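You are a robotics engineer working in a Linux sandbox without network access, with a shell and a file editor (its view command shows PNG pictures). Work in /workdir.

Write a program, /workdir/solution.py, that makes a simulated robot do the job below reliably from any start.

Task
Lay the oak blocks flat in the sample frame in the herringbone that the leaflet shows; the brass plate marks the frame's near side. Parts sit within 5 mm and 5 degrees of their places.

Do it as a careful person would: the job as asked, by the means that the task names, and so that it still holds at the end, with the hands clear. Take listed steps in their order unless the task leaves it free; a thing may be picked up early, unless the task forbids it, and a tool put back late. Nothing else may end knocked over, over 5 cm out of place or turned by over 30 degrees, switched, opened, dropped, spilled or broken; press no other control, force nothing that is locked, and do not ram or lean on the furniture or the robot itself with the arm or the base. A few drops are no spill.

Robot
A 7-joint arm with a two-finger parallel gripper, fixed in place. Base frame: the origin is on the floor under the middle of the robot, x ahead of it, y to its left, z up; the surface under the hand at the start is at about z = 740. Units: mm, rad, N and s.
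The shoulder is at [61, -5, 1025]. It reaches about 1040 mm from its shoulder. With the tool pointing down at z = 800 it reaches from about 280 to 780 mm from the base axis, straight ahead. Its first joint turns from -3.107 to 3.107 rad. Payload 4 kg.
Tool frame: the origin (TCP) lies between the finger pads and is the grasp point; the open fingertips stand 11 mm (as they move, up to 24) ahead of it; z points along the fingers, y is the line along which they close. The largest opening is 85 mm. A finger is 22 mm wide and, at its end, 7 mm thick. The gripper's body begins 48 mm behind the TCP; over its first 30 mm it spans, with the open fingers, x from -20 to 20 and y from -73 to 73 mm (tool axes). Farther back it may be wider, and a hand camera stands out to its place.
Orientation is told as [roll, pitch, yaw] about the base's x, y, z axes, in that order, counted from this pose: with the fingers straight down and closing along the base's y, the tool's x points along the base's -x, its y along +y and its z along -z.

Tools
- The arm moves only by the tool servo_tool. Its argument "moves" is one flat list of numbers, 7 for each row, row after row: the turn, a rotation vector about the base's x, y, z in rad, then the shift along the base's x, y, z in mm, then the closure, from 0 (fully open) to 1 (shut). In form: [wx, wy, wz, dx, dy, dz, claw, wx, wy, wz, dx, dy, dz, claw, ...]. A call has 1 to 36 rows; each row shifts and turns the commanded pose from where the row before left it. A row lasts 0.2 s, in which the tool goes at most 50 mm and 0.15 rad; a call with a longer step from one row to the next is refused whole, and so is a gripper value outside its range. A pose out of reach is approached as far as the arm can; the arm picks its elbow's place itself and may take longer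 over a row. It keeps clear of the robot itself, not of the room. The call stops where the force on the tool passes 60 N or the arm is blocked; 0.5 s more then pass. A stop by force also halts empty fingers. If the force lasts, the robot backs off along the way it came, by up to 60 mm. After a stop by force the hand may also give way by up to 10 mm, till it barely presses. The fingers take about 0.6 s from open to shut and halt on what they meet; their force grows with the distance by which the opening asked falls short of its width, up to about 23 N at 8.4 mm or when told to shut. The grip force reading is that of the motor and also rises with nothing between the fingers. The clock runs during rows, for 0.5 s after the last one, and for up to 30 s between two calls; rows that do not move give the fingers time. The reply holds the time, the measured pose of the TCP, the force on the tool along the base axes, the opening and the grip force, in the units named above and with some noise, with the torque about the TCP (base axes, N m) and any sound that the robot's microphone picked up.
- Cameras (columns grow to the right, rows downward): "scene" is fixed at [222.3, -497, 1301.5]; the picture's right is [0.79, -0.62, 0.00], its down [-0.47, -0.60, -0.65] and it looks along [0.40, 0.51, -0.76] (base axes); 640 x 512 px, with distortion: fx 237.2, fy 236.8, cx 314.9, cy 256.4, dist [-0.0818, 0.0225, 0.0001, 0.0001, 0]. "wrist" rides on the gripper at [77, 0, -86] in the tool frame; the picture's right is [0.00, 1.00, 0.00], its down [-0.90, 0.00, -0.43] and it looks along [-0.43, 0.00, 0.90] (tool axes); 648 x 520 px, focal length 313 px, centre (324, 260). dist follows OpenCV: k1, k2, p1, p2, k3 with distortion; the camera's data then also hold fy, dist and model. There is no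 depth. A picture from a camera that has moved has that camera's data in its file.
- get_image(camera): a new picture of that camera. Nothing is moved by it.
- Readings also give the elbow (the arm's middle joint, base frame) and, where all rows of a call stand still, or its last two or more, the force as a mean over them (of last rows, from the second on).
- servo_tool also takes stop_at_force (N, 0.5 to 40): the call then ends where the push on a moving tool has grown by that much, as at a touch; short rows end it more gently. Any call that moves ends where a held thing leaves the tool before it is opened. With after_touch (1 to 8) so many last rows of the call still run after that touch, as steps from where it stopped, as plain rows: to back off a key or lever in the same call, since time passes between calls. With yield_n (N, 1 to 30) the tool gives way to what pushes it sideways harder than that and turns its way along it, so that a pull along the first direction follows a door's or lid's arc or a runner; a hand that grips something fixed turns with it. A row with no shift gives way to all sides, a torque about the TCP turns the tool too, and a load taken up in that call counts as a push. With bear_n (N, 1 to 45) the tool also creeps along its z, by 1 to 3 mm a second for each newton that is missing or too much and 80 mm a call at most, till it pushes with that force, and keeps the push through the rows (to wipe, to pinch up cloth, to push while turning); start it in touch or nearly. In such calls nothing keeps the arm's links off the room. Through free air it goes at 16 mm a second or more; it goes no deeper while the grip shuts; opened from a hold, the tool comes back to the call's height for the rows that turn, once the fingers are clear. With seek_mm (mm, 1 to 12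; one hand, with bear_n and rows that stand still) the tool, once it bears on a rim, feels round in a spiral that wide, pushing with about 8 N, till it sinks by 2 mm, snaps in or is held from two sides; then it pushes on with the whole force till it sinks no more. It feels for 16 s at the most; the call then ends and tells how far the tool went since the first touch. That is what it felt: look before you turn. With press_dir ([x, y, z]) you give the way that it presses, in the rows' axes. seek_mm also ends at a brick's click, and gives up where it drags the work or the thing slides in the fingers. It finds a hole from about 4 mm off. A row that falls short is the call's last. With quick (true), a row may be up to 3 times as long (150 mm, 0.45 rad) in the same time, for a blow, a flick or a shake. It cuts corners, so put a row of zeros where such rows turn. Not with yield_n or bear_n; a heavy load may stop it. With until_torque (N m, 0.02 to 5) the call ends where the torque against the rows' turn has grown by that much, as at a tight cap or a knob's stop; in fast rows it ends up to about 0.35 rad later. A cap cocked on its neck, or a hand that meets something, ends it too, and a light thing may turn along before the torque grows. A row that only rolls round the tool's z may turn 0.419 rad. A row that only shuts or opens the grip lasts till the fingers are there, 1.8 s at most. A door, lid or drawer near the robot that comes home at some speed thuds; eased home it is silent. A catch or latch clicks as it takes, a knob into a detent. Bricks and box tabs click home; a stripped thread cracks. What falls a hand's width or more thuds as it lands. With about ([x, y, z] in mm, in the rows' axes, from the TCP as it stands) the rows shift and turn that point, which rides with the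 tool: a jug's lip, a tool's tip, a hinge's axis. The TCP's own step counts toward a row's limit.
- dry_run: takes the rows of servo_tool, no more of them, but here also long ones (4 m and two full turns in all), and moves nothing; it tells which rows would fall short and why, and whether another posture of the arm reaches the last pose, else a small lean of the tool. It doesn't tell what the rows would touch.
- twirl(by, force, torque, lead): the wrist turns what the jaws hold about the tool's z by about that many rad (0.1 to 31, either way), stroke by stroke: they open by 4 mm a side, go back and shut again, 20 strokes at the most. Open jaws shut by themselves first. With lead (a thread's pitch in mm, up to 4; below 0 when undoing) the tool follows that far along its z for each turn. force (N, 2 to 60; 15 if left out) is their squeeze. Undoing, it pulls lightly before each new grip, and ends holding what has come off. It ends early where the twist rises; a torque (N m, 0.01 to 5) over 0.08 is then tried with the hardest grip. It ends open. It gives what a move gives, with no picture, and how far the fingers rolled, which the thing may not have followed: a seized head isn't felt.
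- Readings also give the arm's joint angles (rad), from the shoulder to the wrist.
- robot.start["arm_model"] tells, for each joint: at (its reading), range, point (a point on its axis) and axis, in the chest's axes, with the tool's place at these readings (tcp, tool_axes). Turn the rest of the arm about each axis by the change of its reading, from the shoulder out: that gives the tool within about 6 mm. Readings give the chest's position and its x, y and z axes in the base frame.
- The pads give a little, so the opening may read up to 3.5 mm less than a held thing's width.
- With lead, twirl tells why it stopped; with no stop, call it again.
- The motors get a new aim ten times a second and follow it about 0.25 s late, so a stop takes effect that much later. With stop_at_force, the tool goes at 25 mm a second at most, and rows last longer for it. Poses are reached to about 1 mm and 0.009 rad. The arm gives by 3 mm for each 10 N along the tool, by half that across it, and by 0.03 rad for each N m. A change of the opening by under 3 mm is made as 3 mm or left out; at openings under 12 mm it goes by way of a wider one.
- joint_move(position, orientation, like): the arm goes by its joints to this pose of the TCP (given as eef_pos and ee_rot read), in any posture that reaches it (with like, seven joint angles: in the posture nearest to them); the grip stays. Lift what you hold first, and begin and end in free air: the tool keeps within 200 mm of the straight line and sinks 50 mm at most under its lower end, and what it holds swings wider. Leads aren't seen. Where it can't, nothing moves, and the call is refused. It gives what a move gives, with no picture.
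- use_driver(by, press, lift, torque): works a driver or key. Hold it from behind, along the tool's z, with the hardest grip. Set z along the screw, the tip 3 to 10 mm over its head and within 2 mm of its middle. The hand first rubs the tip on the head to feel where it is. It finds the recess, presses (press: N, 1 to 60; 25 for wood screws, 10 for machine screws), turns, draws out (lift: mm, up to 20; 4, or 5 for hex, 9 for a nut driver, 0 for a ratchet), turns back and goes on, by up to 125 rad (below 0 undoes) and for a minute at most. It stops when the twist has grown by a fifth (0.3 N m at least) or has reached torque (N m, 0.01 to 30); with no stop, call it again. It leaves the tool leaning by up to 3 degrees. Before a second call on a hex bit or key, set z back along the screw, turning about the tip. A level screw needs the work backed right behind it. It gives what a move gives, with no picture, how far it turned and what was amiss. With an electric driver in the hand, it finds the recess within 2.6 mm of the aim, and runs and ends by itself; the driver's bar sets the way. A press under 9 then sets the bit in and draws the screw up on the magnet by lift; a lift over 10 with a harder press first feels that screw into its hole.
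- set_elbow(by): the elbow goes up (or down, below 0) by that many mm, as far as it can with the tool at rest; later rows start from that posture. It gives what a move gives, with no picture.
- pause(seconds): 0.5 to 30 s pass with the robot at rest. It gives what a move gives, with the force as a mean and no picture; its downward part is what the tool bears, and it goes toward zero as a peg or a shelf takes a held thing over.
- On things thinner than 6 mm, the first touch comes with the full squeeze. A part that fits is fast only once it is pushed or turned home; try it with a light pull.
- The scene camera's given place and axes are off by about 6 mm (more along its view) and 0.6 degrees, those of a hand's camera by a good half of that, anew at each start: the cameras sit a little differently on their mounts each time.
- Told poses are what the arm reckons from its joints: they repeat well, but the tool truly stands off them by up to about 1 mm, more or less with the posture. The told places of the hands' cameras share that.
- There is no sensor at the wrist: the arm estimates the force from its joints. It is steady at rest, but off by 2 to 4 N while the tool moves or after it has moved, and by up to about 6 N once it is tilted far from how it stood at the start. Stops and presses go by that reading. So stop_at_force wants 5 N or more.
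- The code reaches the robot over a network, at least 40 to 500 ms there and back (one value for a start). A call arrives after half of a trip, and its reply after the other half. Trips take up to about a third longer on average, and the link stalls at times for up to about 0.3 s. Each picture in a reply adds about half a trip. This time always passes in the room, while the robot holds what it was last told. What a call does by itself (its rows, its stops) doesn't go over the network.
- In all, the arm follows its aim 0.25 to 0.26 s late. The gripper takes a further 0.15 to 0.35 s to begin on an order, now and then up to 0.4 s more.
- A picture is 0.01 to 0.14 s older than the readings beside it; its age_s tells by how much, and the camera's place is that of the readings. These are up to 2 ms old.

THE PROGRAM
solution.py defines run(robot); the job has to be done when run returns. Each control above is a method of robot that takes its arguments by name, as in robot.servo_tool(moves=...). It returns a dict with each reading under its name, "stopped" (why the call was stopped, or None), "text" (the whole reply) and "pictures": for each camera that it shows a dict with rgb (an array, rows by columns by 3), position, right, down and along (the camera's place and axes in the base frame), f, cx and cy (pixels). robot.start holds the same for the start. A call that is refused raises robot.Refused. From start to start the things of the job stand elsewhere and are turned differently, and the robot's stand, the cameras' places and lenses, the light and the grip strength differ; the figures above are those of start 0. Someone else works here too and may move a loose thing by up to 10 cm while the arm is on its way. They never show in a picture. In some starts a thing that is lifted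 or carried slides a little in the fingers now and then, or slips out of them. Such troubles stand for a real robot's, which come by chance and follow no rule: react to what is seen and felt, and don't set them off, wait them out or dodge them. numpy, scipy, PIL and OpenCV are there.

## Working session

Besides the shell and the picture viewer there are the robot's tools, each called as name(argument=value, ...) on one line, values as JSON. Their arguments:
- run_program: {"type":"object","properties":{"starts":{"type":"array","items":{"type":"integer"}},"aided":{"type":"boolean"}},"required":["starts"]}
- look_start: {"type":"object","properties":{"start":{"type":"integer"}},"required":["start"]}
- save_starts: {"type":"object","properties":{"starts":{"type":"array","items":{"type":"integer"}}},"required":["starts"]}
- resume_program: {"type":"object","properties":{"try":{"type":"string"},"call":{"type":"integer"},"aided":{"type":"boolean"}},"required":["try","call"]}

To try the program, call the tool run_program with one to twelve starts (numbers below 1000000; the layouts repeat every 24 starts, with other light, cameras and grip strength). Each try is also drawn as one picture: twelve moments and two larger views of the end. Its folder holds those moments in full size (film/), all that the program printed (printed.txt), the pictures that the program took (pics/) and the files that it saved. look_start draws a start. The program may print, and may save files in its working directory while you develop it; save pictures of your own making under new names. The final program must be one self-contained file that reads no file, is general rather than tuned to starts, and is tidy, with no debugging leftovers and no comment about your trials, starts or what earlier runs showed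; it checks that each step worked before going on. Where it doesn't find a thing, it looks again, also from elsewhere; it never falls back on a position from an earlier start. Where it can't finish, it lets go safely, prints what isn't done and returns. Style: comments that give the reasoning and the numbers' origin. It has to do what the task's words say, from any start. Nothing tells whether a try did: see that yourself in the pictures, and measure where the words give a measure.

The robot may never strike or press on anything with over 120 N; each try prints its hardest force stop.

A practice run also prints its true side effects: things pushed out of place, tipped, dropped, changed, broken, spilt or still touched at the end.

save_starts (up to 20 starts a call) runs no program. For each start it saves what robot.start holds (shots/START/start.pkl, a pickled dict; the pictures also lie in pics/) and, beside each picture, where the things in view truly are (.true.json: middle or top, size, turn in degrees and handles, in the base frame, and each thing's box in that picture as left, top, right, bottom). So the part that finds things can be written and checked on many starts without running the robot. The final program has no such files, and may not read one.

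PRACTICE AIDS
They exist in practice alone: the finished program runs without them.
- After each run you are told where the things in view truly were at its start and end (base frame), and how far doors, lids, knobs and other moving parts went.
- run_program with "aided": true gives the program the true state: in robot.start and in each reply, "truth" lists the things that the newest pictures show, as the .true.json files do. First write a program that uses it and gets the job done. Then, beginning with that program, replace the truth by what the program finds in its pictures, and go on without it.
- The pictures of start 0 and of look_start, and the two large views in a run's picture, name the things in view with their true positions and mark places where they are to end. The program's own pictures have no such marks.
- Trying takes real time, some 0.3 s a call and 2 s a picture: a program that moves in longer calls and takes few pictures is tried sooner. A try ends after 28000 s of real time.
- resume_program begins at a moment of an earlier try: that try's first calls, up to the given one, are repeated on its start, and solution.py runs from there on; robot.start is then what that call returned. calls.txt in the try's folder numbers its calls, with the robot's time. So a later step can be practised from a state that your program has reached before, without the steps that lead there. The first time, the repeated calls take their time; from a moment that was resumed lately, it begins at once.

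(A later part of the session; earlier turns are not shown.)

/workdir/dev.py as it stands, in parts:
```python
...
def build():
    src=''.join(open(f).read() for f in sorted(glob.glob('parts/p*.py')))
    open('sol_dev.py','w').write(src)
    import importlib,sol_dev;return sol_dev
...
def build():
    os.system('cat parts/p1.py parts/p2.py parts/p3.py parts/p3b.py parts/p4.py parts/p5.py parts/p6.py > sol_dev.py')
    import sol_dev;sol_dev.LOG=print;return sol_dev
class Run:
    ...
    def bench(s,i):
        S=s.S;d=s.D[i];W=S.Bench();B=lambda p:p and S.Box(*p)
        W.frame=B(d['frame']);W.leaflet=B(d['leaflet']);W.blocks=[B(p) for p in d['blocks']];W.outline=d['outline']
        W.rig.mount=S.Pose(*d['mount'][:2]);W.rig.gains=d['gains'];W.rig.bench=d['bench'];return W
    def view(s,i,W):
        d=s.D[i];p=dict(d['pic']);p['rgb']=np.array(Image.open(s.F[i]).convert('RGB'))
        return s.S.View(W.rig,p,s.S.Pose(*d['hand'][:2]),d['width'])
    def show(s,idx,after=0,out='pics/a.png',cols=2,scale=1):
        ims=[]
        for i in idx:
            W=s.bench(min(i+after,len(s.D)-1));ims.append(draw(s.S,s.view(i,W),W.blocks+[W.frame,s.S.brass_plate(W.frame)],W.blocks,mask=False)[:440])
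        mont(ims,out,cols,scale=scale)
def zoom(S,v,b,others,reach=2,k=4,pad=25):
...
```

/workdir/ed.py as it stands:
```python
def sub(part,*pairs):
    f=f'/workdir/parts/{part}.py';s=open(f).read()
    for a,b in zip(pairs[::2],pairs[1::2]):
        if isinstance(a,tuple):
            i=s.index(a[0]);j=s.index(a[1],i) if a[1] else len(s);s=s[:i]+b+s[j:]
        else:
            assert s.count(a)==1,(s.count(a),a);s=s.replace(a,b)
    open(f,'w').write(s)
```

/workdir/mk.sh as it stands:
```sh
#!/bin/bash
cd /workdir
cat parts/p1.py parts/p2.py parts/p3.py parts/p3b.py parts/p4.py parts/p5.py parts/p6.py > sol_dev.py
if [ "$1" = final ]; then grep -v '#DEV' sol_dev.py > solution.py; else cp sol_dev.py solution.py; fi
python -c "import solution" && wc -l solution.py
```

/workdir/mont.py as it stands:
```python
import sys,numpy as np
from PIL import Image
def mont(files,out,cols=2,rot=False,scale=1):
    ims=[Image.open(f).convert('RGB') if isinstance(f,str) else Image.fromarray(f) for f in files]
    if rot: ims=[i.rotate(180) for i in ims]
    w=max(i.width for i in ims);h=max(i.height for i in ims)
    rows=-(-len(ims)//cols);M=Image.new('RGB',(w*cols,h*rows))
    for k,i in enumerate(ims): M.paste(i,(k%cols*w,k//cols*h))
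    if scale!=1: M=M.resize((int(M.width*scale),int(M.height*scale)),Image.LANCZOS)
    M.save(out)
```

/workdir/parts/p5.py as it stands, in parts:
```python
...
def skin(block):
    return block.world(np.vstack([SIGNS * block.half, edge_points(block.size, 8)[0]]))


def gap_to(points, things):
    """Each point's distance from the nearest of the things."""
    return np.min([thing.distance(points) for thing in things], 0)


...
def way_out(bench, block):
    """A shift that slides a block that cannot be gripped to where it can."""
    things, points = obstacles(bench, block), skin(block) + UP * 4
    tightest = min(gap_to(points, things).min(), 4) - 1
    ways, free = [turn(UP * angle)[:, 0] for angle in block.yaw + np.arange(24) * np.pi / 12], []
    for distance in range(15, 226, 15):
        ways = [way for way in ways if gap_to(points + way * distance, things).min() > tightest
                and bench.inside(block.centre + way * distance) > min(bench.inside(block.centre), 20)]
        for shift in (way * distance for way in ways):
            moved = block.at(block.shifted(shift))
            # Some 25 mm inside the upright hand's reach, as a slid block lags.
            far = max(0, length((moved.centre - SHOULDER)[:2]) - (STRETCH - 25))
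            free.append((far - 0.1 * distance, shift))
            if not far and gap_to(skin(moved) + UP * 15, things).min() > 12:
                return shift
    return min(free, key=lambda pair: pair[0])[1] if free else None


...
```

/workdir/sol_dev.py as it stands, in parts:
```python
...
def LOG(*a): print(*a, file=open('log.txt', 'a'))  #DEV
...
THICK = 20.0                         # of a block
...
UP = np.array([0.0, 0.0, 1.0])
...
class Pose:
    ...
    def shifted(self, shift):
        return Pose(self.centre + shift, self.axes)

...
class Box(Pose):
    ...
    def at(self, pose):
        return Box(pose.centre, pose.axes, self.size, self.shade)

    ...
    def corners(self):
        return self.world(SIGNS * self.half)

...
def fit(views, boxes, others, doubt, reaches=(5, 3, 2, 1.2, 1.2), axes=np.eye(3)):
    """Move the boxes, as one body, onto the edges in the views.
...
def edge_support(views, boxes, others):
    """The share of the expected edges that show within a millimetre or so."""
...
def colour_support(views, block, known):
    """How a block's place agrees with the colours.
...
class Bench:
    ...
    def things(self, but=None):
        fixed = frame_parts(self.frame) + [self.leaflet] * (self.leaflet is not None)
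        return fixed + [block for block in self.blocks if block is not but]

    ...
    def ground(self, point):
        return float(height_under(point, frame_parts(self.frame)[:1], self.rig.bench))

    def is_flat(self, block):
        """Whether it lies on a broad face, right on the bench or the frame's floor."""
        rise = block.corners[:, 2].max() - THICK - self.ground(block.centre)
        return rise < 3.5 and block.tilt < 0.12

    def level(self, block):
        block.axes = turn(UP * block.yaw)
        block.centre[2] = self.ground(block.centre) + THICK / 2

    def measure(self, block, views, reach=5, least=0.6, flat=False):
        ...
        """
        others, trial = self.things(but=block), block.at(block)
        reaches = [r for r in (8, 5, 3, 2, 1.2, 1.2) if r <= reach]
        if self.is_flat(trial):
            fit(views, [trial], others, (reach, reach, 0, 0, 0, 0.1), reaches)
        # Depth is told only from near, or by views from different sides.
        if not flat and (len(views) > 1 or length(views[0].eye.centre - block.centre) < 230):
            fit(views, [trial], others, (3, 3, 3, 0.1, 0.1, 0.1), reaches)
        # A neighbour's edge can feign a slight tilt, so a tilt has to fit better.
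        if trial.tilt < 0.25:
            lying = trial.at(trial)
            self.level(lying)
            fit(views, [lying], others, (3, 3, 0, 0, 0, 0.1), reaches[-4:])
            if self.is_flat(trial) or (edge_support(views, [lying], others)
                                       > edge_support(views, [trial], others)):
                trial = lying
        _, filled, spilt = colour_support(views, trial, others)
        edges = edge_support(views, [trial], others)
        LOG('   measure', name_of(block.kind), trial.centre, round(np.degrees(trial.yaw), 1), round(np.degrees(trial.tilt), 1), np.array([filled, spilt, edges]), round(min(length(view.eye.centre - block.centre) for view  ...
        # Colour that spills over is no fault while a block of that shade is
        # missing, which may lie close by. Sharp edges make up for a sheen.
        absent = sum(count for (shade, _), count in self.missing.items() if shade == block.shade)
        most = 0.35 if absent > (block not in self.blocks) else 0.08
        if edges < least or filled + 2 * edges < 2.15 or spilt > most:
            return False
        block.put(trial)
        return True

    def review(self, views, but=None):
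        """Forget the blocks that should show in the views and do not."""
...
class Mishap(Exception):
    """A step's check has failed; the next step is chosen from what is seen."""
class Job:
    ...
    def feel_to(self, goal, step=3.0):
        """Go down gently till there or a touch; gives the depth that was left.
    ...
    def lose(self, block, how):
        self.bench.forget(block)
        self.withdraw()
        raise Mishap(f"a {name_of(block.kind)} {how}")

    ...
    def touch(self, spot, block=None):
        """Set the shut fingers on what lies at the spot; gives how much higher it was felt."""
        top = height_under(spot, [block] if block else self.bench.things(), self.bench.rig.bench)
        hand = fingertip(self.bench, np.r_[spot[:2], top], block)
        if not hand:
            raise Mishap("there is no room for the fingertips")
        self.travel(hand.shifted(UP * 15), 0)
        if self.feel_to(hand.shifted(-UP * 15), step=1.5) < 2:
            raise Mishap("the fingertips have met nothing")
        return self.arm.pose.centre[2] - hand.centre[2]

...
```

```bash
cd /workdir && grep -n -E "^slide|^take|MISHAP|^park|^ease|^stock|look |measure short smoked" runs/020_start22/log.txt | awk '/ease short smoked/{f=1} f' | head -50
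```

```text
354:ease short smoked block [571.07  38.22 767.69] [ 1.1  -3.63  0.  ]
366:      look 64 cpu 63
368:      look 65 cpu 64
370:      look 66 cpu 64
372:   measure short smoked block [572.94  34.16 770.95] 4.2 3.2 [1.   0.   0.82] 227
373:ease short smoked block [572.94  34.16 770.95] [-0.65  2.55  0.  ]
381:      look 67 cpu 65
383:      look 68 cpu 66
385:      look 69 cpu 67
387:   measure short smoked block [573.08  33.92 770.65] 3.7 5.4 [1.   0.   0.82] 227
388:ease short smoked block [573.08  33.92 770.65] [-1.08  2.76  0.  ]
396:      look 70 cpu 68
398:      look 71 cpu 69
400:      look 72 cpu 69
402:   measure short smoked block [573.22  33.88 770.56] 3.7 5.6 [1.   0.   0.83] 227
403:ease short smoked block [573.22  33.88 770.56] [-1.25  2.88  0.  ]
411:      look 73 cpu 70
413:      look 74 cpu 71
415:      look 75 cpu 71
417:   measure short smoked block [573.11  33.92 770.76] 3.7 5.3 [1.   0.   0.82] 227
418:ease short smoked block [573.11  33.92 770.76] [-1.28  2.71  0.  ]
426:      look 76 cpu 73
428:      look 77 cpu 73
430:      look 78 cpu 74
432:   measure short smoked block [572.94  33.8  770.69] 3.6 5.6 [1.   0.   0.82] 227
433:slide short smoked block [572.94  33.8  770.69] [ -7.56 119.76   0.  ]
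441:      look 79 cpu 75
443:      look 80 cpu 75
445:      look 81 cpu 76
447:   measure short smoked block [565.6  152.85 767.62] 6.1 9.7 [0.03 0.   0.16] 227
449:   measure short smoked block [572.92  34.65 771.38] 5.0 6.6 [0.76 0.3  0.69] 266
451:   measure short smoked block [571.79  57.36 767.69] 3.6 0.0 [0.96 0.01 0.89] 254
452:take short smoked block [571.79  57.36 767.69] cost 0 tilt 0.0
454:      look 82 cpu 80
455:   measure short smoked block [571.06  57.72 767.69] 3.2 0.0 [0.98 0.   1.  ] 174
459:      look 83 cpu 80
460:   measure short smoked block [570.86  56.49 767.69] 2.9 0.0 [0.95 0.   1.  ] 138
464:      look 84 cpu 80
475:      look 85 cpu 80
476:   measure short smoked block [572.12  34.55 767.69] 3.8 0.0 [0.98 0.   0.9 ] 180
478:take long pale block [659.22 410.86 749.69] cost 20 tilt 0.05
480:      look 86 cpu 81
485:      look 87 cpu 81
494:MISHAP a long pale block DROPPED
497:      look 88 cpu 82
499:      look 89 cpu 82
501:      look 90 cpu 82
505:take long pale block [583.7   89.72 787.47] cost 6 tilt 0.02
507:      look 91 cpu 89
512:      look 92 cpu 89
```

```bash
cd /workdir && cat > t.py <<'EOF'
from dev import *
S=build();R=Run(S,'020_start22')
W=R.bench(69);V=[R.view(i,W) for i in (67,68,69)]
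b=min(W.blocks,key=lambda b:np.linalg.norm(b.centre[:2]-(573,34)))
print(b.centre,b.tilt)
others=W.things(but=b)
t=b.at(b);W.level(t)
S.fit(V,[t],others,(8,8,0,0,0,.1),(8,5,3,2,1.2,1.2));print(t.centre,S.edge_support(V,[t],others),[S.edge_support([v],[t],others) for v in V])
u=t.at(t);S.fit(V,[u],others,(3,3,3,.1,.1,.1),(8,5,3,2,1.2,1.2));print(u.centre,np.degrees(u.tilt),S.edge_support(V,[u],others),[S.edge_support([v],[u],others) for v in V])
l=u.at(u);W.level(l);S.fit(V,[l],others,(3,3,0,0,0,.1),(3,2,1.2,1.2));print(l.centre,S.edge_support(V,[l],others))
ims=[zoom(S,v,x,others,k=3) for x in (t,u) for v in V]
h=max(i.shape[0] for i in ims);w=max(i.shape[1] for i in ims)
ims=[np.pad(i,((0,h-i.shape[0]),(0,w-i.shape[1]),(0,0))) for i in ims]
mont(ims,'pics/a.png',3)
EOF
python t.py
```

```text
[572.94  34.16 767.69] 0.0
[572.75  34.89 767.69] 0.7089698394046221 [np.float64(0.6441393875395988), np.float64(0.6867469879518072), np.float64(0.8118556701030929)]
[573.08  33.92 770.65] 5.407581377575665 0.8143759873617693 [np.float64(0.9888392857142857), np.float64(0.47674418604651164), np.float64(0.9871134020618557)]
[572.82  34.36 767.69] 0.6934850863422292
```

View /workdir/pics/a.png

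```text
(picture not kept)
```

```bash
cd /workdir && cat > t.py <<'EOF'
from ed import sub
sub('p3b',
('    def is_flat(self, block):','    def level('),
'''    def rise(self, block):
        """How far its highest corner stands above the top of a lying block."""
        return block.corners[:, 2].max() - THICK - self.ground(block.centre)

    def is_flat(self, block):
        """Whether it lies on a broad face, right on the bench or the frame's floor."""
        return self.rise(block) < 3.5 and block.tilt < 0.12

''',
("        # A neighbour's edge can feign","        LOG('   measure'"),
'''        edges = edge_support(views, [trial], others)
        # A neighbour's edge can feign a slight tilt, so a tilt has to fit better:
        # much better if it is less than the 11 mm rim, the lowest ledge, would give.
        if trial.tilt < 0.25:
            lying = trial.at(trial)
            self.level(lying)
            fit(views, [lying], others, (3, 3, 0, 0, 0, 0.1), reaches[-4:])
            support = edge_support(views, [lying], others)
            if self.is_flat(trial) or support > edges - 0.2 * (self.rise(trial) < 7):
                trial, edges = lying, max(edges, support)
        _, filled, spilt = colour_support(views, trial, others)
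''')
sub('p5',
'''            if not far and gap_to(skin(moved) + UP * 15, things).min() > 12:
''',
'''            # A finger with its pad and some play needs 20 mm.
            if not far and gap_to(skin(moved) + UP * 15, things).min() > 20:
''')
sub('p6',
'''        if self.feel_to(hand.shifted(-UP * 15), step=1.5) < 2:
            raise Mishap("the fingertips have met nothing")
''',
'''        # It may have sunk into a slot by a block's thickness since it was seen.
        if self.feel_to(hand.shifted(-UP * (THICK + 10)), step=1.5) < 2:
            if block:
                self.lose(block, "is not felt where it was seen")
            raise Mishap("the fingertips have met nothing")
''')
EOF
python t.py; grep -n "gap_to(skin(moved)" -B8 -A4 parts/p5.py
```

```text
205-        ways = [way for way in ways if gap_to(points + way * distance, things).min() > tightest
206-                and bench.inside(block.centre + way * distance) > min(bench.inside(block.centre), 20)]
207-        for shift in (way * distance for way in ways):
208-            moved = block.at(block.shifted(shift))
209-            # Some 25 mm inside the upright hand's reach, as a slid block lags.
210-            far = max(0, length((moved.centre - SHOULDER)[:2]) - (STRETCH - 25))
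211-            free.append((far - 0.1 * distance, shift))
212-            # A finger with its pad and some play needs 20 mm.
213:            if not far and gap_to(skin(moved) + UP * 15, things).min() > 20:
214-                return shift
215-    return min(free, key=lambda pair: pair[0])[1] if free else None
216-
217-
```

```bash
cd /workdir && cat > t.py <<'EOF'
from ed import sub
sub('p5',
'''            # A finger with its pad and some play needs 20 mm.
            if not far and gap_to(skin(moved) + UP * 15, things).min() > 20:
''',
'''            # A finger with its pad needs 20 mm; lifted by more, the floor does not count.
            if not far and gap_to(skin(moved) + UP * 21, things).min() > 20:
''')
EOF
python t.py && ./mk.sh
```

```text
1886 solution.py
```

run_program(starts=[24,25,26,27,28,29,30,31,32,33,34,35])

```text
start 24: the program ran to its end; ended at 530 s after 291 calls; force stops 0; side effects: none; picture: runs/021_start24/film.png
truly, at the start (base frame, mm): sample frame middle [591.0, -71.0, 755.0], turned -89.0 degrees; short smoked oak block middle [564.0, -309.0, 750.0], turned 45.0 degrees; square smoked oak block middle [736.0, -393.0, 750.0], turned -37.0 degrees; long pale oak block middle [506.0, 281.0, 750.0], turned -78.0 degrees; long smoked oak block middle [366.0, 91.0, 750.0], turned -128.0 degrees; long pale oak block middle [363.0, -185.0, 750.0], turned 161.0 degrees; long smoked oak block middle [383.0, -435.0, 750.0], turned 150.0 degrees; long pale oak block middle [528.0, 127.0, 750.0], turned -20.0 degrees; short smoked oak block middle [612.0, 272.0, 750.0], turned -32.0 degrees; short pale oak block middle [812.0, -236.0, 750.0], turned -37.0 degrees; square smoked oak block middle [386.0, -54.0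, 750.0], turned -27.0 degrees; square pale oak block middle [676.0, 177.0, 750.0], turned -75.0 degrees
truly, at the end (base frame, mm): sample frame middle [591.0, -71.0, 755.0], turned -89.0 degrees; short smoked oak block middle [631.0, 30.0, 768.0], turned 1.0 degrees; square smoked oak block middle [532.0, -52.0, 768.0], turned 0.0 degrees; long pale oak block middle [572.0, -12.0, 768.0], turned -89.0 degrees; long smoked oak block middle [614.0, -171.0, 768.0], turned -179.0 degrees; long pale oak block middle [613.0, -51.0, 768.0], turned -89.0 degrees; long smoked oak block middle [572.0, -131.0, 768.0], turned -179.0 degrees; long pale oak block middle [653.0, -88.0, 768.0], turned -89.0 degrees; short smoked oak block middle [553.0, -92.0, 768.0], turned 1.0 degrees; short pale oak block middle [532.0, 8.0, 768.0], turned -89.0 degrees; square smoked oak block middle [652.0, -9.0, 768.0], turned 1.0 degrees; square pale oak block middle [534.0, -171.0, 768.0], turned -90.0 degrees; leaflet middle [881.0, 56.0, 873.0], turned -86.0 degrees
11 of 11 blocks lie in their places.

start 25: the program ran to its end; ended at 385 s after 230 calls; force stops 0; side effects: none; picture: runs/021_start25/film.png
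truly, at the start (base frame, mm): sample frame middle [469.0, -53.0, 755.0], turned -38.0 degrees; short smoked oak block middle [459.0, -275.0, 750.0], turned -172.0 degrees; square smoked oak block middle [633.0, -290.0, 750.0], turned 152.0 degrees; long pale oak block middle [572.0, 324.0, 750.0], turned -153.0 degrees; long smoked oak block middle [500.0, 199.0, 750.0], turned 1.0 degrees; long pale oak block middle [670.0, -407.0, 750.0], turned -106.0 degrees; long smoked oak block middle [739.0, -269.0, 750.0], turned 144.0 degrees; long pale oak block middle [695.0, 155.0, 750.0], turned -3.0 degrees; short smoked oak block middle [704.0, 333.0, 750.0], turned -43.0 degrees; short pale oak block middle [470.0, -414.0, 750.0], turned -82.0 degrees; square smoked oak block middle [744.0, -135.0, 750.0], turned 31.0 degrees; square pale oak block middle [704.0, 10.0, 750.0], turned 127.0 degrees
truly, at the end (base frame, mm): sample frame middle [469.0, -53.0, 755.0], turned -38.0 degrees; short smoked oak block middle [416.0, 42.0, 768.0], turned -128.0 degrees; square smoked oak block middle [459.0, 33.0, 768.0], turned -128.0 degrees; long pale oak block middle [466.0, -23.0, 768.0], turned 142.0 degrees; long smoked oak block middle [561.0, -99.0, 768.0], turned 52.0 degrees; long pale oak block middle [411.0, -30.0, 768.0], turned -38.0 degrees; long smoked oak block middle [505.0, -105.0, 768.0], turned -129.0 degrees; long pale oak block middle [521.0, -16.0, 768.0], turned -38.0 degrees; short smoked oak block middle [462.0, -95.0, 768.0], turned -129.0 degrees; short pale oak block middle [371.0, -49.0, 768.0], turned 142.0 degrees; square smoked oak block middle [418.0, -87.0, 768.0], turned 51.0 degrees; square pale oak block middle [511.0, -161.0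, 768.0], turned 141.0 degrees
11 of 11 blocks lie in their places.

start 26: the program ran to its end; ended at 434 s after 245 calls; force stops 0; side effects: none; picture: runs/021_start26/film.png
truly, at the start (base frame, mm): sample frame middle [424.0, -9.0, 755.0], turned 17.0 degrees; short smoked oak block middle [544.0, -254.0, 750.0], turned 177.0 degrees; square smoked oak block middle [661.0, -343.0, 750.0], turned -22.0 degrees; long pale oak block middle [537.0, 398.0, 750.0], turned 158.0 degrees; long smoked oak block middle [535.0, 258.0, 750.0], turned -1.0 degrees; long pale oak block middle [443.0, -253.0, 750.0], turned 83.0 degrees; long smoked oak block middle [565.0, -432.0, 750.0], turned 54.0 degrees; long pale oak block middle [442.0, 188.0, 750.0], turned -173.0 degrees; short smoked oak block middle [405.0, 323.0, 750.0], turned 93.0 degrees; short pale oak block middle [645.0, -203.0, 750.0], turned -27.0 degrees; square smoked oak block middle [684.0, -43.0, 750.0], turned -71.0 degrees; square pale oak block middle [685.0, 300.0, 750.0], turned 49.0 degrees
truly, at the end (base frame, mm): sample frame middle [423.0, -9.0, 755.0], turned 17.0 degrees; short smoked oak block middle [315.0, 1.0, 768.0], turned -73.0 degrees; square smoked oak block middle [422.0, -70.0, 768.0], turned -73.0 degrees; long pale oak block middle [372.0, -44.0, 768.0], turned -163.0 degrees; long smoked oak block middle [513.0, 41.0, 768.0], turned -73.0 degrees; long pale oak block middle [398.0, 6.0, 768.0], turned -163.0 degrees; long smoked oak block middle [486.0, -9.0, 768.0], turned 107.0 degrees; long pale oak block middle [423.0, 55.0, 768.0], turned -163.0 degrees; short smoked oak block middle [454.0, -39.0, 768.0], turned 107.0 degrees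; short pale oak block middle [365.0, -88.0, 768.0], turned 17.0 degrees; square smoked oak block middle [347.0, 31.0, 768.0], turned -73.0 degrees; square pale oak block middle [536.0, -35.0, 768.0], turned 17.0 degrees
11 of 11 blocks lie in their places.

start 27: the program ran to its end; ended at 421 s after 237 calls; force stops 0; side effects: none; picture: runs/021_start27/film.png
truly, at the start (base frame, mm): sample frame middle [612.0, 47.0, 755.0], turned -89.0 degrees; short smoked oak block middle [567.0, -243.0, 750.0], turned 175.0 degrees; square smoked oak block middle [630.0, -147.0, 750.0], turned 149.0 degrees; long pale oak block middle [513.0, 374.0, 750.0], turned 10.0 degrees; long smoked oak block middle [585.0, 305.0, 750.0], turned 3.0 degrees; long pale oak block middle [424.0, 8.0, 750.0], turned -96.0 degrees; long smoked oak block middle [422.0, -137.0, 750.0], turned 54.0 degrees; long pale oak block middle [628.0, 240.0, 750.0], turned -6.0 degrees; short smoked oak block middle [800.0, 288.0, 750.0], turned 145.0 degrees; short pale oak block middle [732.0, -154.0, 750.0], turned 19.0 degrees; square smoked oak block middle [758.0, -44.0, 750.0], turned 123.0 degrees; square pale oak block middle [672.0, 472.0, 750.0], turned -152.0 degrees
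truly, at the end (base frame, mm): sample frame middle [612.0, 47.0, 755.0], turned -89.0 degrees; short smoked oak block middle [652.0, 149.0, 768.0], turned -179.0 degrees; square smoked oak block middle [554.0, 66.0, 768.0], turned -180.0 degrees; long pale oak block middle [593.0, 106.0, 768.0], turned -89.0 degrees; long smoked oak block middle [634.0, -53.0, 768.0], turned 1.0 degrees; long pale oak block middle [634.0, 67.0, 768.0], turned -89.0 degrees; long smoked oak block middle [594.0, -13.0, 768.0], turned 0.0 degrees; long pale oak block middle [674.0, 30.0, 768.0], turned -89.0 degrees; short smoked oak block middle [574.0, 26.0, 768.0], turned -180.0 degrees; short pale oak block middle [553.0, 125.0, 768.0], turned 90.0 degrees; square smoked oak block middle [673.0, 109.0, 768.0], turned -179.0 degrees; square pale oak block middle [554.0, -53.0, 768.0], turned 90.0 degrees; leaflet middle [923.0, -41.0, 873.0], turned -88.0 degrees
11 of 11 blocks lie in their places.

start 28: the program ran to its end; ended at 435 s after 240 calls; force stops 0; side effects: none; picture: runs/021_start28/film.png
truly, at the start (base frame, mm): sample frame middle [675.0, 96.0, 755.0], turned -89.0 degrees; short smoked oak block middle [398.0, -206.0, 750.0], turned -19.0 degrees; square smoked oak block middle [632.0, -317.0, 750.0], turned 169.0 degrees; long pale oak block middle [452.0, 456.0, 750.0], turned -61.0 degrees; long smoked oak block middle [500.0, 204.0, 750.0], turned 74.0 degrees; long pale oak block middle [579.0, -186.0, 750.0], turned -30.0 degrees; long smoked oak block middle [558.0, -95.0, 750.0], turned -6.0 degrees; long pale oak block middle [698.0, 403.0, 750.0], turned 179.0 degrees; short smoked oak block middle [686.0, 301.0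, 750.0], turned 59.0 degrees; short pale oak block middle [730.0, -171.0, 750.0], turned 109.0 degrees; square smoked oak block middle [822.0, -172.0, 750.0], turned 102.0 degrees; square pale oak block middle [823.0, 185.0, 750.0], turned -48.0 degrees
truly, at the end (base frame, mm): sample frame middle [675.0, 97.0, 755.0], turned -89.0 degrees; short smoked oak block middle [637.0, 75.0, 768.0], turned 1.0 degrees; square smoked oak block middle [735.0, 159.0, 768.0], turned -179.0 degrees; long pale oak block middle [696.0, 118.0, 768.0], turned -89.0 degrees; long smoked oak block middle [657.0, 36.0, 768.0], turned 1.0 degrees; long pale oak block middle [736.0, 79.0, 768.0], turned 91.0 degrees; long smoked oak block middle [698.0, -4.0, 768.0], turned 1.0 degrees; long pale oak block middle [656.0, 156.0, 768.0], turned 91.0 degrees; short smoked oak block middle [714.0, 198.0, 768.0], turned 1.0 degrees; short pale oak block middle [615.0, 175.0, 768.0], turned 92.0 degrees; square smoked oak block middle [617.0, 114.0, 768.0], turned -179.0 degrees; square pale oak block middle [618.0, -4.0, 768.0], turned -90.0 degrees; leaflet middle [984.0, 58.0, 873.0], turned -94.0 degrees
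11 of 11 blocks lie in their places.

start 29: the program ran to its end; ended at 460 s after 251 calls; force stops 0; side effects: none; picture: runs/021_start29/film.png
truly, at the start (base frame, mm): sample frame middle [649.0, 118.0, 755.0], turned -80.0 degrees; short smoked oak block middle [388.0, -121.0, 750.0], turned -33.0 degrees; square smoked oak block middle [474.0, 82.0, 750.0], turned 90.0 degrees; long pale oak block middle [528.0, 499.0, 750.0], turned 58.0 degrees; long smoked oak block middle [548.0, 356.0, 750.0], turned 41.0 degrees; long pale oak block middle [692.0, -261.0, 750.0], turned -25.0 degrees; long smoked oak block middle [588.0, -120.0, 750.0], turned 123.0 degrees; long pale oak block middle [372.0, 129.0, 750.0], turned -126.0 degrees; short smoked oak block middle [671.0, 393.0, 750.0], turned -75.0 degrees; short pale oak block middle [774.0, -99.0, 750.0], turned -95.0 degrees; square smoked oak block middle [395.0, -238.0, 750.0], turned -61.0 degrees; square pale oak block middle [876.0, 330.0, 750.0], turned -32.0 degrees
truly, at the end (base frame, mm): sample frame middle [698.0, 156.0, 755.0], turned -82.0 degrees; short smoked oak block middle [663.0, 129.0, 768.0], turned 8.0 degrees; square smoked oak block middle [749.0, 225.0, 768.0], turned 8.0 degrees; long pale oak block middle [671.0, 211.0, 768.0], turned 99.0 degrees; long smoked oak block middle [733.0, 59.0, 768.0], turned 9.0 degrees; long pale oak block middle [716.0, 180.0, 768.0], turned -81.0 degrees; long smoked oak block middle [688.0, 93.0, 768.0], turned -172.0 degrees; long pale oak block middle [761.0, 147.0, 768.0], turned 98.0 degrees; short smoked oak block middle [723.0, 261.0, 768.0], turned -171.0 degrees; short pale oak block middle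 [628.0, 225.0, 768.0], turned -82.0 degrees; square smoked oak block middle [637.0, 165.0, 768.0], turned 8.0 degrees; square pale oak block middle [654.0, 48.0, 768.0], turned -81.0 degrees; leaflet middle [930.0, 51.0, 873.0], turned -95.0 degrees
11 of 11 blocks lie in their places.

start 30: the program ran to its end; ended at 524 s after 255 calls; force stops 0; side effects: none; picture: runs/021_start30/film.png
truly, at the start (base frame, mm): sample frame middle [622.0, 44.0, 755.0], turned -92.0 degrees; short smoked oak block middle [658.0, -335.0, 750.0], turned -175.0 degrees; square smoked oak block middle [522.0, -413.0, 750.0], turned -26.0 degrees; long pale oak block middle [579.0, 356.0, 750.0], turned -175.0 degrees; long smoked oak block middle [453.0, 249.0, 750.0], turned -110.0 degrees; long pale oak block middle [510.0, -223.0, 750.0], turned 21.0 degrees; long smoked oak block middle [689.0, -149.0, 750.0], turned 21.0 degrees; long pale oak block middle [657.0, 245.0, 750.0], turned 24.0 degrees; short smoked oak block middle [796.0, 388.0, 750.0], turned 172.0 degrees; short pale oak block middle [716.0, -254.0, 750.0], turned -94.0 degrees; square smoked oak block middle [817.0, -217.0, 750.0], turned -89.0 degrees; square pale oak block middle [433.0, 444.0, 750.0], turned 41.0 degrees
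truly, at the end (base frame, mm): sample frame middle [622.0, 44.0, 755.0], turned -92.0 degrees; short smoked oak block middle [667.0, 143.0, 768.0], turned 178.0 degrees; square smoked oak block middle [685.0, 103.0, 768.0], turned -2.0 degrees; long pale oak block middle [606.0, 104.0, 768.0], turned 88.0 degrees; long smoked oak block middle [601.0, -15.0, 768.0], turned 178.0 degrees; long pale oak block middle [644.0, 63.0, 768.0], turned 88.0 degrees; long smoked oak block middle [639.0, -57.0, 768.0], turned -2.0 degrees; long pale oak block middle [682.0, 24.0, 768.0], turned -92.0 degrees; short smoked oak block middle [583.0, 25.0, 768.0], turned 178.0 degrees; short pale oak block middle [566.0, 126.0, 768.0], turned -93.0 degrees; square smoked oak block middle [565.0, 65.0, 768.0], turned -2.0 degrees; square pale oak block middle [559.0, -53.0, 768.0], turned 88.0 degrees; leaflet middle [935.0, 54.0, 873.0], turned -76.0 degrees
11 of 11 blocks lie in their places.

start 31: the program ran to its end; ended at 388 s after 229 calls; force stops 0; side effects: none; picture: runs/021_start31/film.png
truly, at the start (base frame, mm): sample frame middle [491.0, 12.0, 755.0], turned 150.0 degrees; short smoked oak block middle [607.0, -375.0, 750.0], turned -102.0 degrees; square smoked oak block middle [515.0, -418.0, 750.0], turned 8.0 degrees; long pale oak block middle [609.0, 394.0, 750.0], turned 179.0 degrees; long smoked oak block middle [671.0, 296.0, 750.0], turned 55.0 degrees; long pale oak block middle [454.0, -278.0, 750.0], turned 105.0 degrees; long smoked oak block middle [597.0, -173.0, 750.0], turned 1.0 degrees; long pale oak block middle [447.0, 271.0, 750.0], turned 120.0 degrees; short smoked oak block middle [783.0, -44.0,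 750.0], turned -50.0 degrees; short pale oak block middle [728.0, -147.0, 750.0], turned 14.0 degrees; square smoked oak block middle [578.0, -271.0, 750.0], turned 3.0 degrees; square pale oak block middle [735.0, 181.0, 750.0], turned -110.0 degrees
truly, at the end (base frame, mm): sample frame middle [492.0, 12.0, 755.0], turned 150.0 degrees; short smoked oak block middle [493.0, 56.0, 768.0], turned -120.0 degrees; square smoked oak block middle [538.0, 54.0, 768.0], turned 60.0 degrees; long pale oak block middle [552.0, -1.0, 768.0], turned 150.0 degrees; long smoked oak block middle [449.0, 58.0, 768.0], turned 60.0 degrees; long pale oak block middle [445.0, -32.0, 768.0], turned 150.0 degrees; long smoked oak block middle [394.0, 44.0, 768.0], turned 60.0 degrees; long pale oak block middle [498.0, -17.0, 768.0], turned 150.0 degrees; short smoked oak block middle [558.0, -73.0, 768.0], turned -120.0 degrees; short pale oak block middle [590.0, 23.0, 768.0], turned -30.0 degrees; square smoked oak block middle [514.0, -71.0, 768.0], turned 60.0 degrees; square pale oak block middle [434.0, 113.0, 768.0], turned -30.0 degrees; leaflet middle [939.0, 38.0, 873.0], turned -89.0 degrees
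11 of 11 blocks lie in their places.

start 32: the program ran to its end; ended at 431 s after 251 calls; force stops 0; side effects: none; picture: runs/021_start32/film.png
truly, at the start (base frame, mm): sample frame middle [503.0, 29.0, 755.0], turned 179.0 degrees; short smoked oak block middle [782.0, -321.0, 750.0], turned -37.0 degrees; square smoked oak block middle [480.0, -426.0, 750.0], turned 28.0 degrees; long pale oak block middle [541.0, 407.0, 750.0], turned 12.0 degrees; long smoked oak block middle [405.0, 238.0, 750.0], turned -24.0 degrees; long pale oak block middle [547.0, -285.0, 750.0], turned -165.0 degrees; long smoked oak block middle [745.0, -43.0, 750.0], turned 76.0 degrees; long pale oak block middle [566.0, 212.0, 750.0], turned 3.0 degrees; short smoked oak block middle [742.0, 318.0, 750.0], turned 77.0 degrees; short pale oak block middle [663.0, -402.0, 750.0], turned -97.0 degrees; square smoked oak block middle [653.0, -156.0, 750.0], turned 22.0 degrees; square pale oak block middle [731.0, 159.0, 750.0], turned -153.0 degrees
truly, at the end (base frame, mm): sample frame middle [435.0, 72.0, 755.0], turned 179.0 degrees; short smoked oak block middle [415.0, 111.0, 768.0], turned -91.0 degrees; square smoked oak block middle [455.0, 130.0, 768.0], turned 89.0 degrees; long pale oak block middle [494.0, 90.0, 768.0], turned 0.0 degrees; long smoked oak block middle [334.0, 52.0, 768.0], turned -91.0 degrees; long pale oak block middle [455.0, 50.0, 768.0], turned 179.0 degrees; long smoked oak block middle [375.0, 91.0, 768.0], turned 89.0 degrees; long pale oak block middle [415.0, 11.0, 768.0], turned -1.0 degrees; short smoked oak block middle [535.0, 30.0, 768.0], turned 90.0 degrees; short pale oak block middle [514.0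, 130.0, 768.0], turned 180.0 degrees; square smoked oak block middle [495.0, 10.0, 768.0], turned 89.0 degrees; square pale oak block middle [336.0, 132.0, 768.0], turned 180.0 degrees
11 of 11 blocks lie in their places.

start 33: the program ran to its end; ended at 558 s after 295 calls; force stops 0; side effects: none; picture: runs/021_start33/film.png
truly, at the start (base frame, mm): sample frame middle [559.0, 100.0, 755.0], turned -90.0 degrees; short smoked oak block middle [318.0, -76.0, 750.0], turned -148.0 degrees; square smoked oak block middle [490.0, -175.0, 750.0], turned 155.0 degrees; long pale oak block middle [394.0, 122.0, 750.0], turned 85.0 degrees; long smoked oak block middle [613.0, 560.0, 750.0], turned 112.0 degrees; long pale oak block middle [785.0, -177.0, 750.0], turned 88.0 degrees; long smoked oak block middle [646.0, -207.0, 750.0], turned 92.0 degrees; long pale oak block middle [468.0, 357.0, 750.0], turned 81.0 degrees; short smoked oak block middle [690.0, 303.0, 750.0], turned 99.0 degrees; short pale oak block middle [406.0, -64.0, 750.0], turned 84.0 degrees; square smoked oak block middle [723.0, 177.0, 750.0], turned 107.0 degrees; square pale oak block middle [540.0, 374.0, 750.0], turned -87.0 degrees
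truly, at the end (base frame, mm): sample frame middle [579.0, 13.0, 755.0], turned -90.0 degrees; short smoked oak block middle [619.0, 114.0, 768.0], turned -180.0 degrees; square smoked oak block middle [639.0, 74.0, 768.0], turned -180.0 degrees; long pale oak block middle [640.0, -5.0, 768.0], turned -90.0 degrees; long smoked oak block middle [613.0, 560.0, 750.0], turned 112.0 degrees; long pale oak block middle [785.0, -177.0, 750.0], turned 88.0 degrees; long smoked oak block middle [600.0, -87.0, 768.0], turned 0.0 degrees; long pale oak block middle [461.0, 320.0, 750.0], turned 126.0 degrees; short smoked oak block middle [680.0, 301.0, 750.0], turned 99.0 degrees; short pale oak block middle [521.0, 92.0, 768.0], turned 90.0 degrees; square smoked oak block middle [520.0, 31.0, 768.0], turned 1.0 degrees; square pale oak block middle [540.0, 374.0, 750.0], turned -87.0 degrees; leaflet middle [905.0, 119.0, 873.0], turned -97.0 degrees
6 of 11 blocks lie in their places.

start 34: the program ran to its end; ended at 451 s after 227 calls; force stops 0; side effects: none; picture: runs/021_start34/film.png
truly, at the start (base frame, mm): sample frame middle [506.0, 186.0, 755.0], turned -2.0 degrees; short smoked oak block middle [442.0, -150.0, 750.0], turned -4.0 degrees; square smoked oak block middle [781.0, -256.0, 750.0], turned 147.0 degrees; long pale oak block middle [523.0, 530.0, 750.0], turned 166.0 degrees; long smoked oak block middle [544.0, 433.0, 750.0], turned 7.0 degrees; long pale oak block middle [664.0, -96.0, 750.0], turned 2.0 degrees; long smoked oak block middle [478.0, 30.0, 750.0], turned -176.0 degrees; long pale oak block middle [589.0, 359.0, 750.0], turned -10.0 degrees; short smoked oak block middle [714.0, 260.0, 750.0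], turned -123.0 degrees; short pale oak block middle [712.0, -175.0, 750.0], turned -14.0 degrees; square smoked oak block middle [703.0, -306.0, 750.0], turned 70.0 degrees; square pale oak block middle [772.0, 401.0, 750.0], turned 76.0 degrees
truly, at the end (base frame, mm): sample frame middle [506.0, 186.0, 755.0], turned -2.0 degrees; short smoked oak block middle [525.0, 147.0, 768.0], turned 88.0 degrees; square smoked oak block middle [485.0, 129.0, 768.0], turned -92.0 degrees; long pale oak block middle [445.0, 170.0, 768.0], turned 179.0 degrees; long smoked oak block middle [565.0, 165.0, 768.0], turned -92.0 degrees; long pale oak block middle [486.0, 208.0, 768.0], turned -2.0 degrees; long smoked oak block middle [607.0, 204.0, 768.0], turned -92.0 degrees; long pale oak block middle [526.0, 247.0, 768.0], turned -2.0 degrees; short smoked oak block middle [407.0, 231.0, 768.0], turned -92.0 degrees; short pale oak block middle [424.0, 130.0, 768.0], turned -2.0 degrees; square smoked oak block middle [447.0, 249.0, 768.0], turned 88.0 degrees; square pale oak block middle [604.0, 125.0, 768.0], turned -2.0 degrees; leaflet middle [940.0, 117.0, 873.0], turned -90.0 degrees
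11 of 11 blocks lie in their places.

start 35: the program ran to its end; ended at 574 s after 285 calls; force stops 0; side effects: none; picture: runs/021_start35/film.png
truly, at the start (base frame, mm): sample frame middle [559.0, -50.0, 755.0], turned -90.0 degrees; short smoked oak block middle [625.0, -484.0, 750.0], turned 23.0 degrees; square smoked oak block middle [449.0, -307.0, 750.0], turned -6.0 degrees; long pale oak block middle [628.0, 351.0, 750.0], turned -41.0 degrees; long smoked oak block middle [316.0, 186.0, 750.0], turned -87.0 degrees; long pale oak block middle [550.0, -304.0, 750.0], turned -137.0 degrees; long smoked oak block middle [713.0, -336.0, 750.0], turned -43.0 degrees; long pale oak block middle [422.0, 187.0, 750.0], turned 101.0 degrees; short smoked oak block middle [634.0, 235.0, 750.0], turned 170.0 degrees; short pale oak block middle [720.0, -211.0, 750.0], turned 80.0 degrees; square smoked oak block middle [393.0, -74.0, 750.0], turned 124.0 degrees; square pale oak block middle [718.0, -49.0, 750.0], turned 155.0 degrees
truly, at the end (base frame, mm): sample frame middle [560.0, -50.0, 755.0], turned -90.0 degrees; short smoked oak block middle [520.0, -71.0, 768.0], turned -1.0 degrees; square smoked oak block middle [501.0, -31.0, 768.0], turned 0.0 degrees; long pale oak block middle [541.0, 10.0, 768.0], turned -90.0 degrees; long smoked oak block middle [581.0, -151.0, 768.0], turned 0.0 degrees; long pale oak block middle [621.0, -69.0, 768.0], turned -90.0 degrees; long smoked oak block middle [541.0, -110.0, 768.0], turned -1.0 degrees; long pale oak block middle [581.0, -30.0, 768.0], turned 90.0 degrees; short smoked oak block middle [601.0, 51.0, 768.0], turned 180.0 degrees; short pale oak block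 middle [501.0, 30.0, 768.0], turned 90.0 degrees; square smoked oak block middle [621.0, 11.0, 768.0], turned 180.0 degrees; square pale oak block middle [500.0, -149.0, 768.0], turned 90.0 degrees; leaflet middle [872.0, -46.0, 873.0], turned -87.0 degrees
11 of 11 blocks lie in their places.
```

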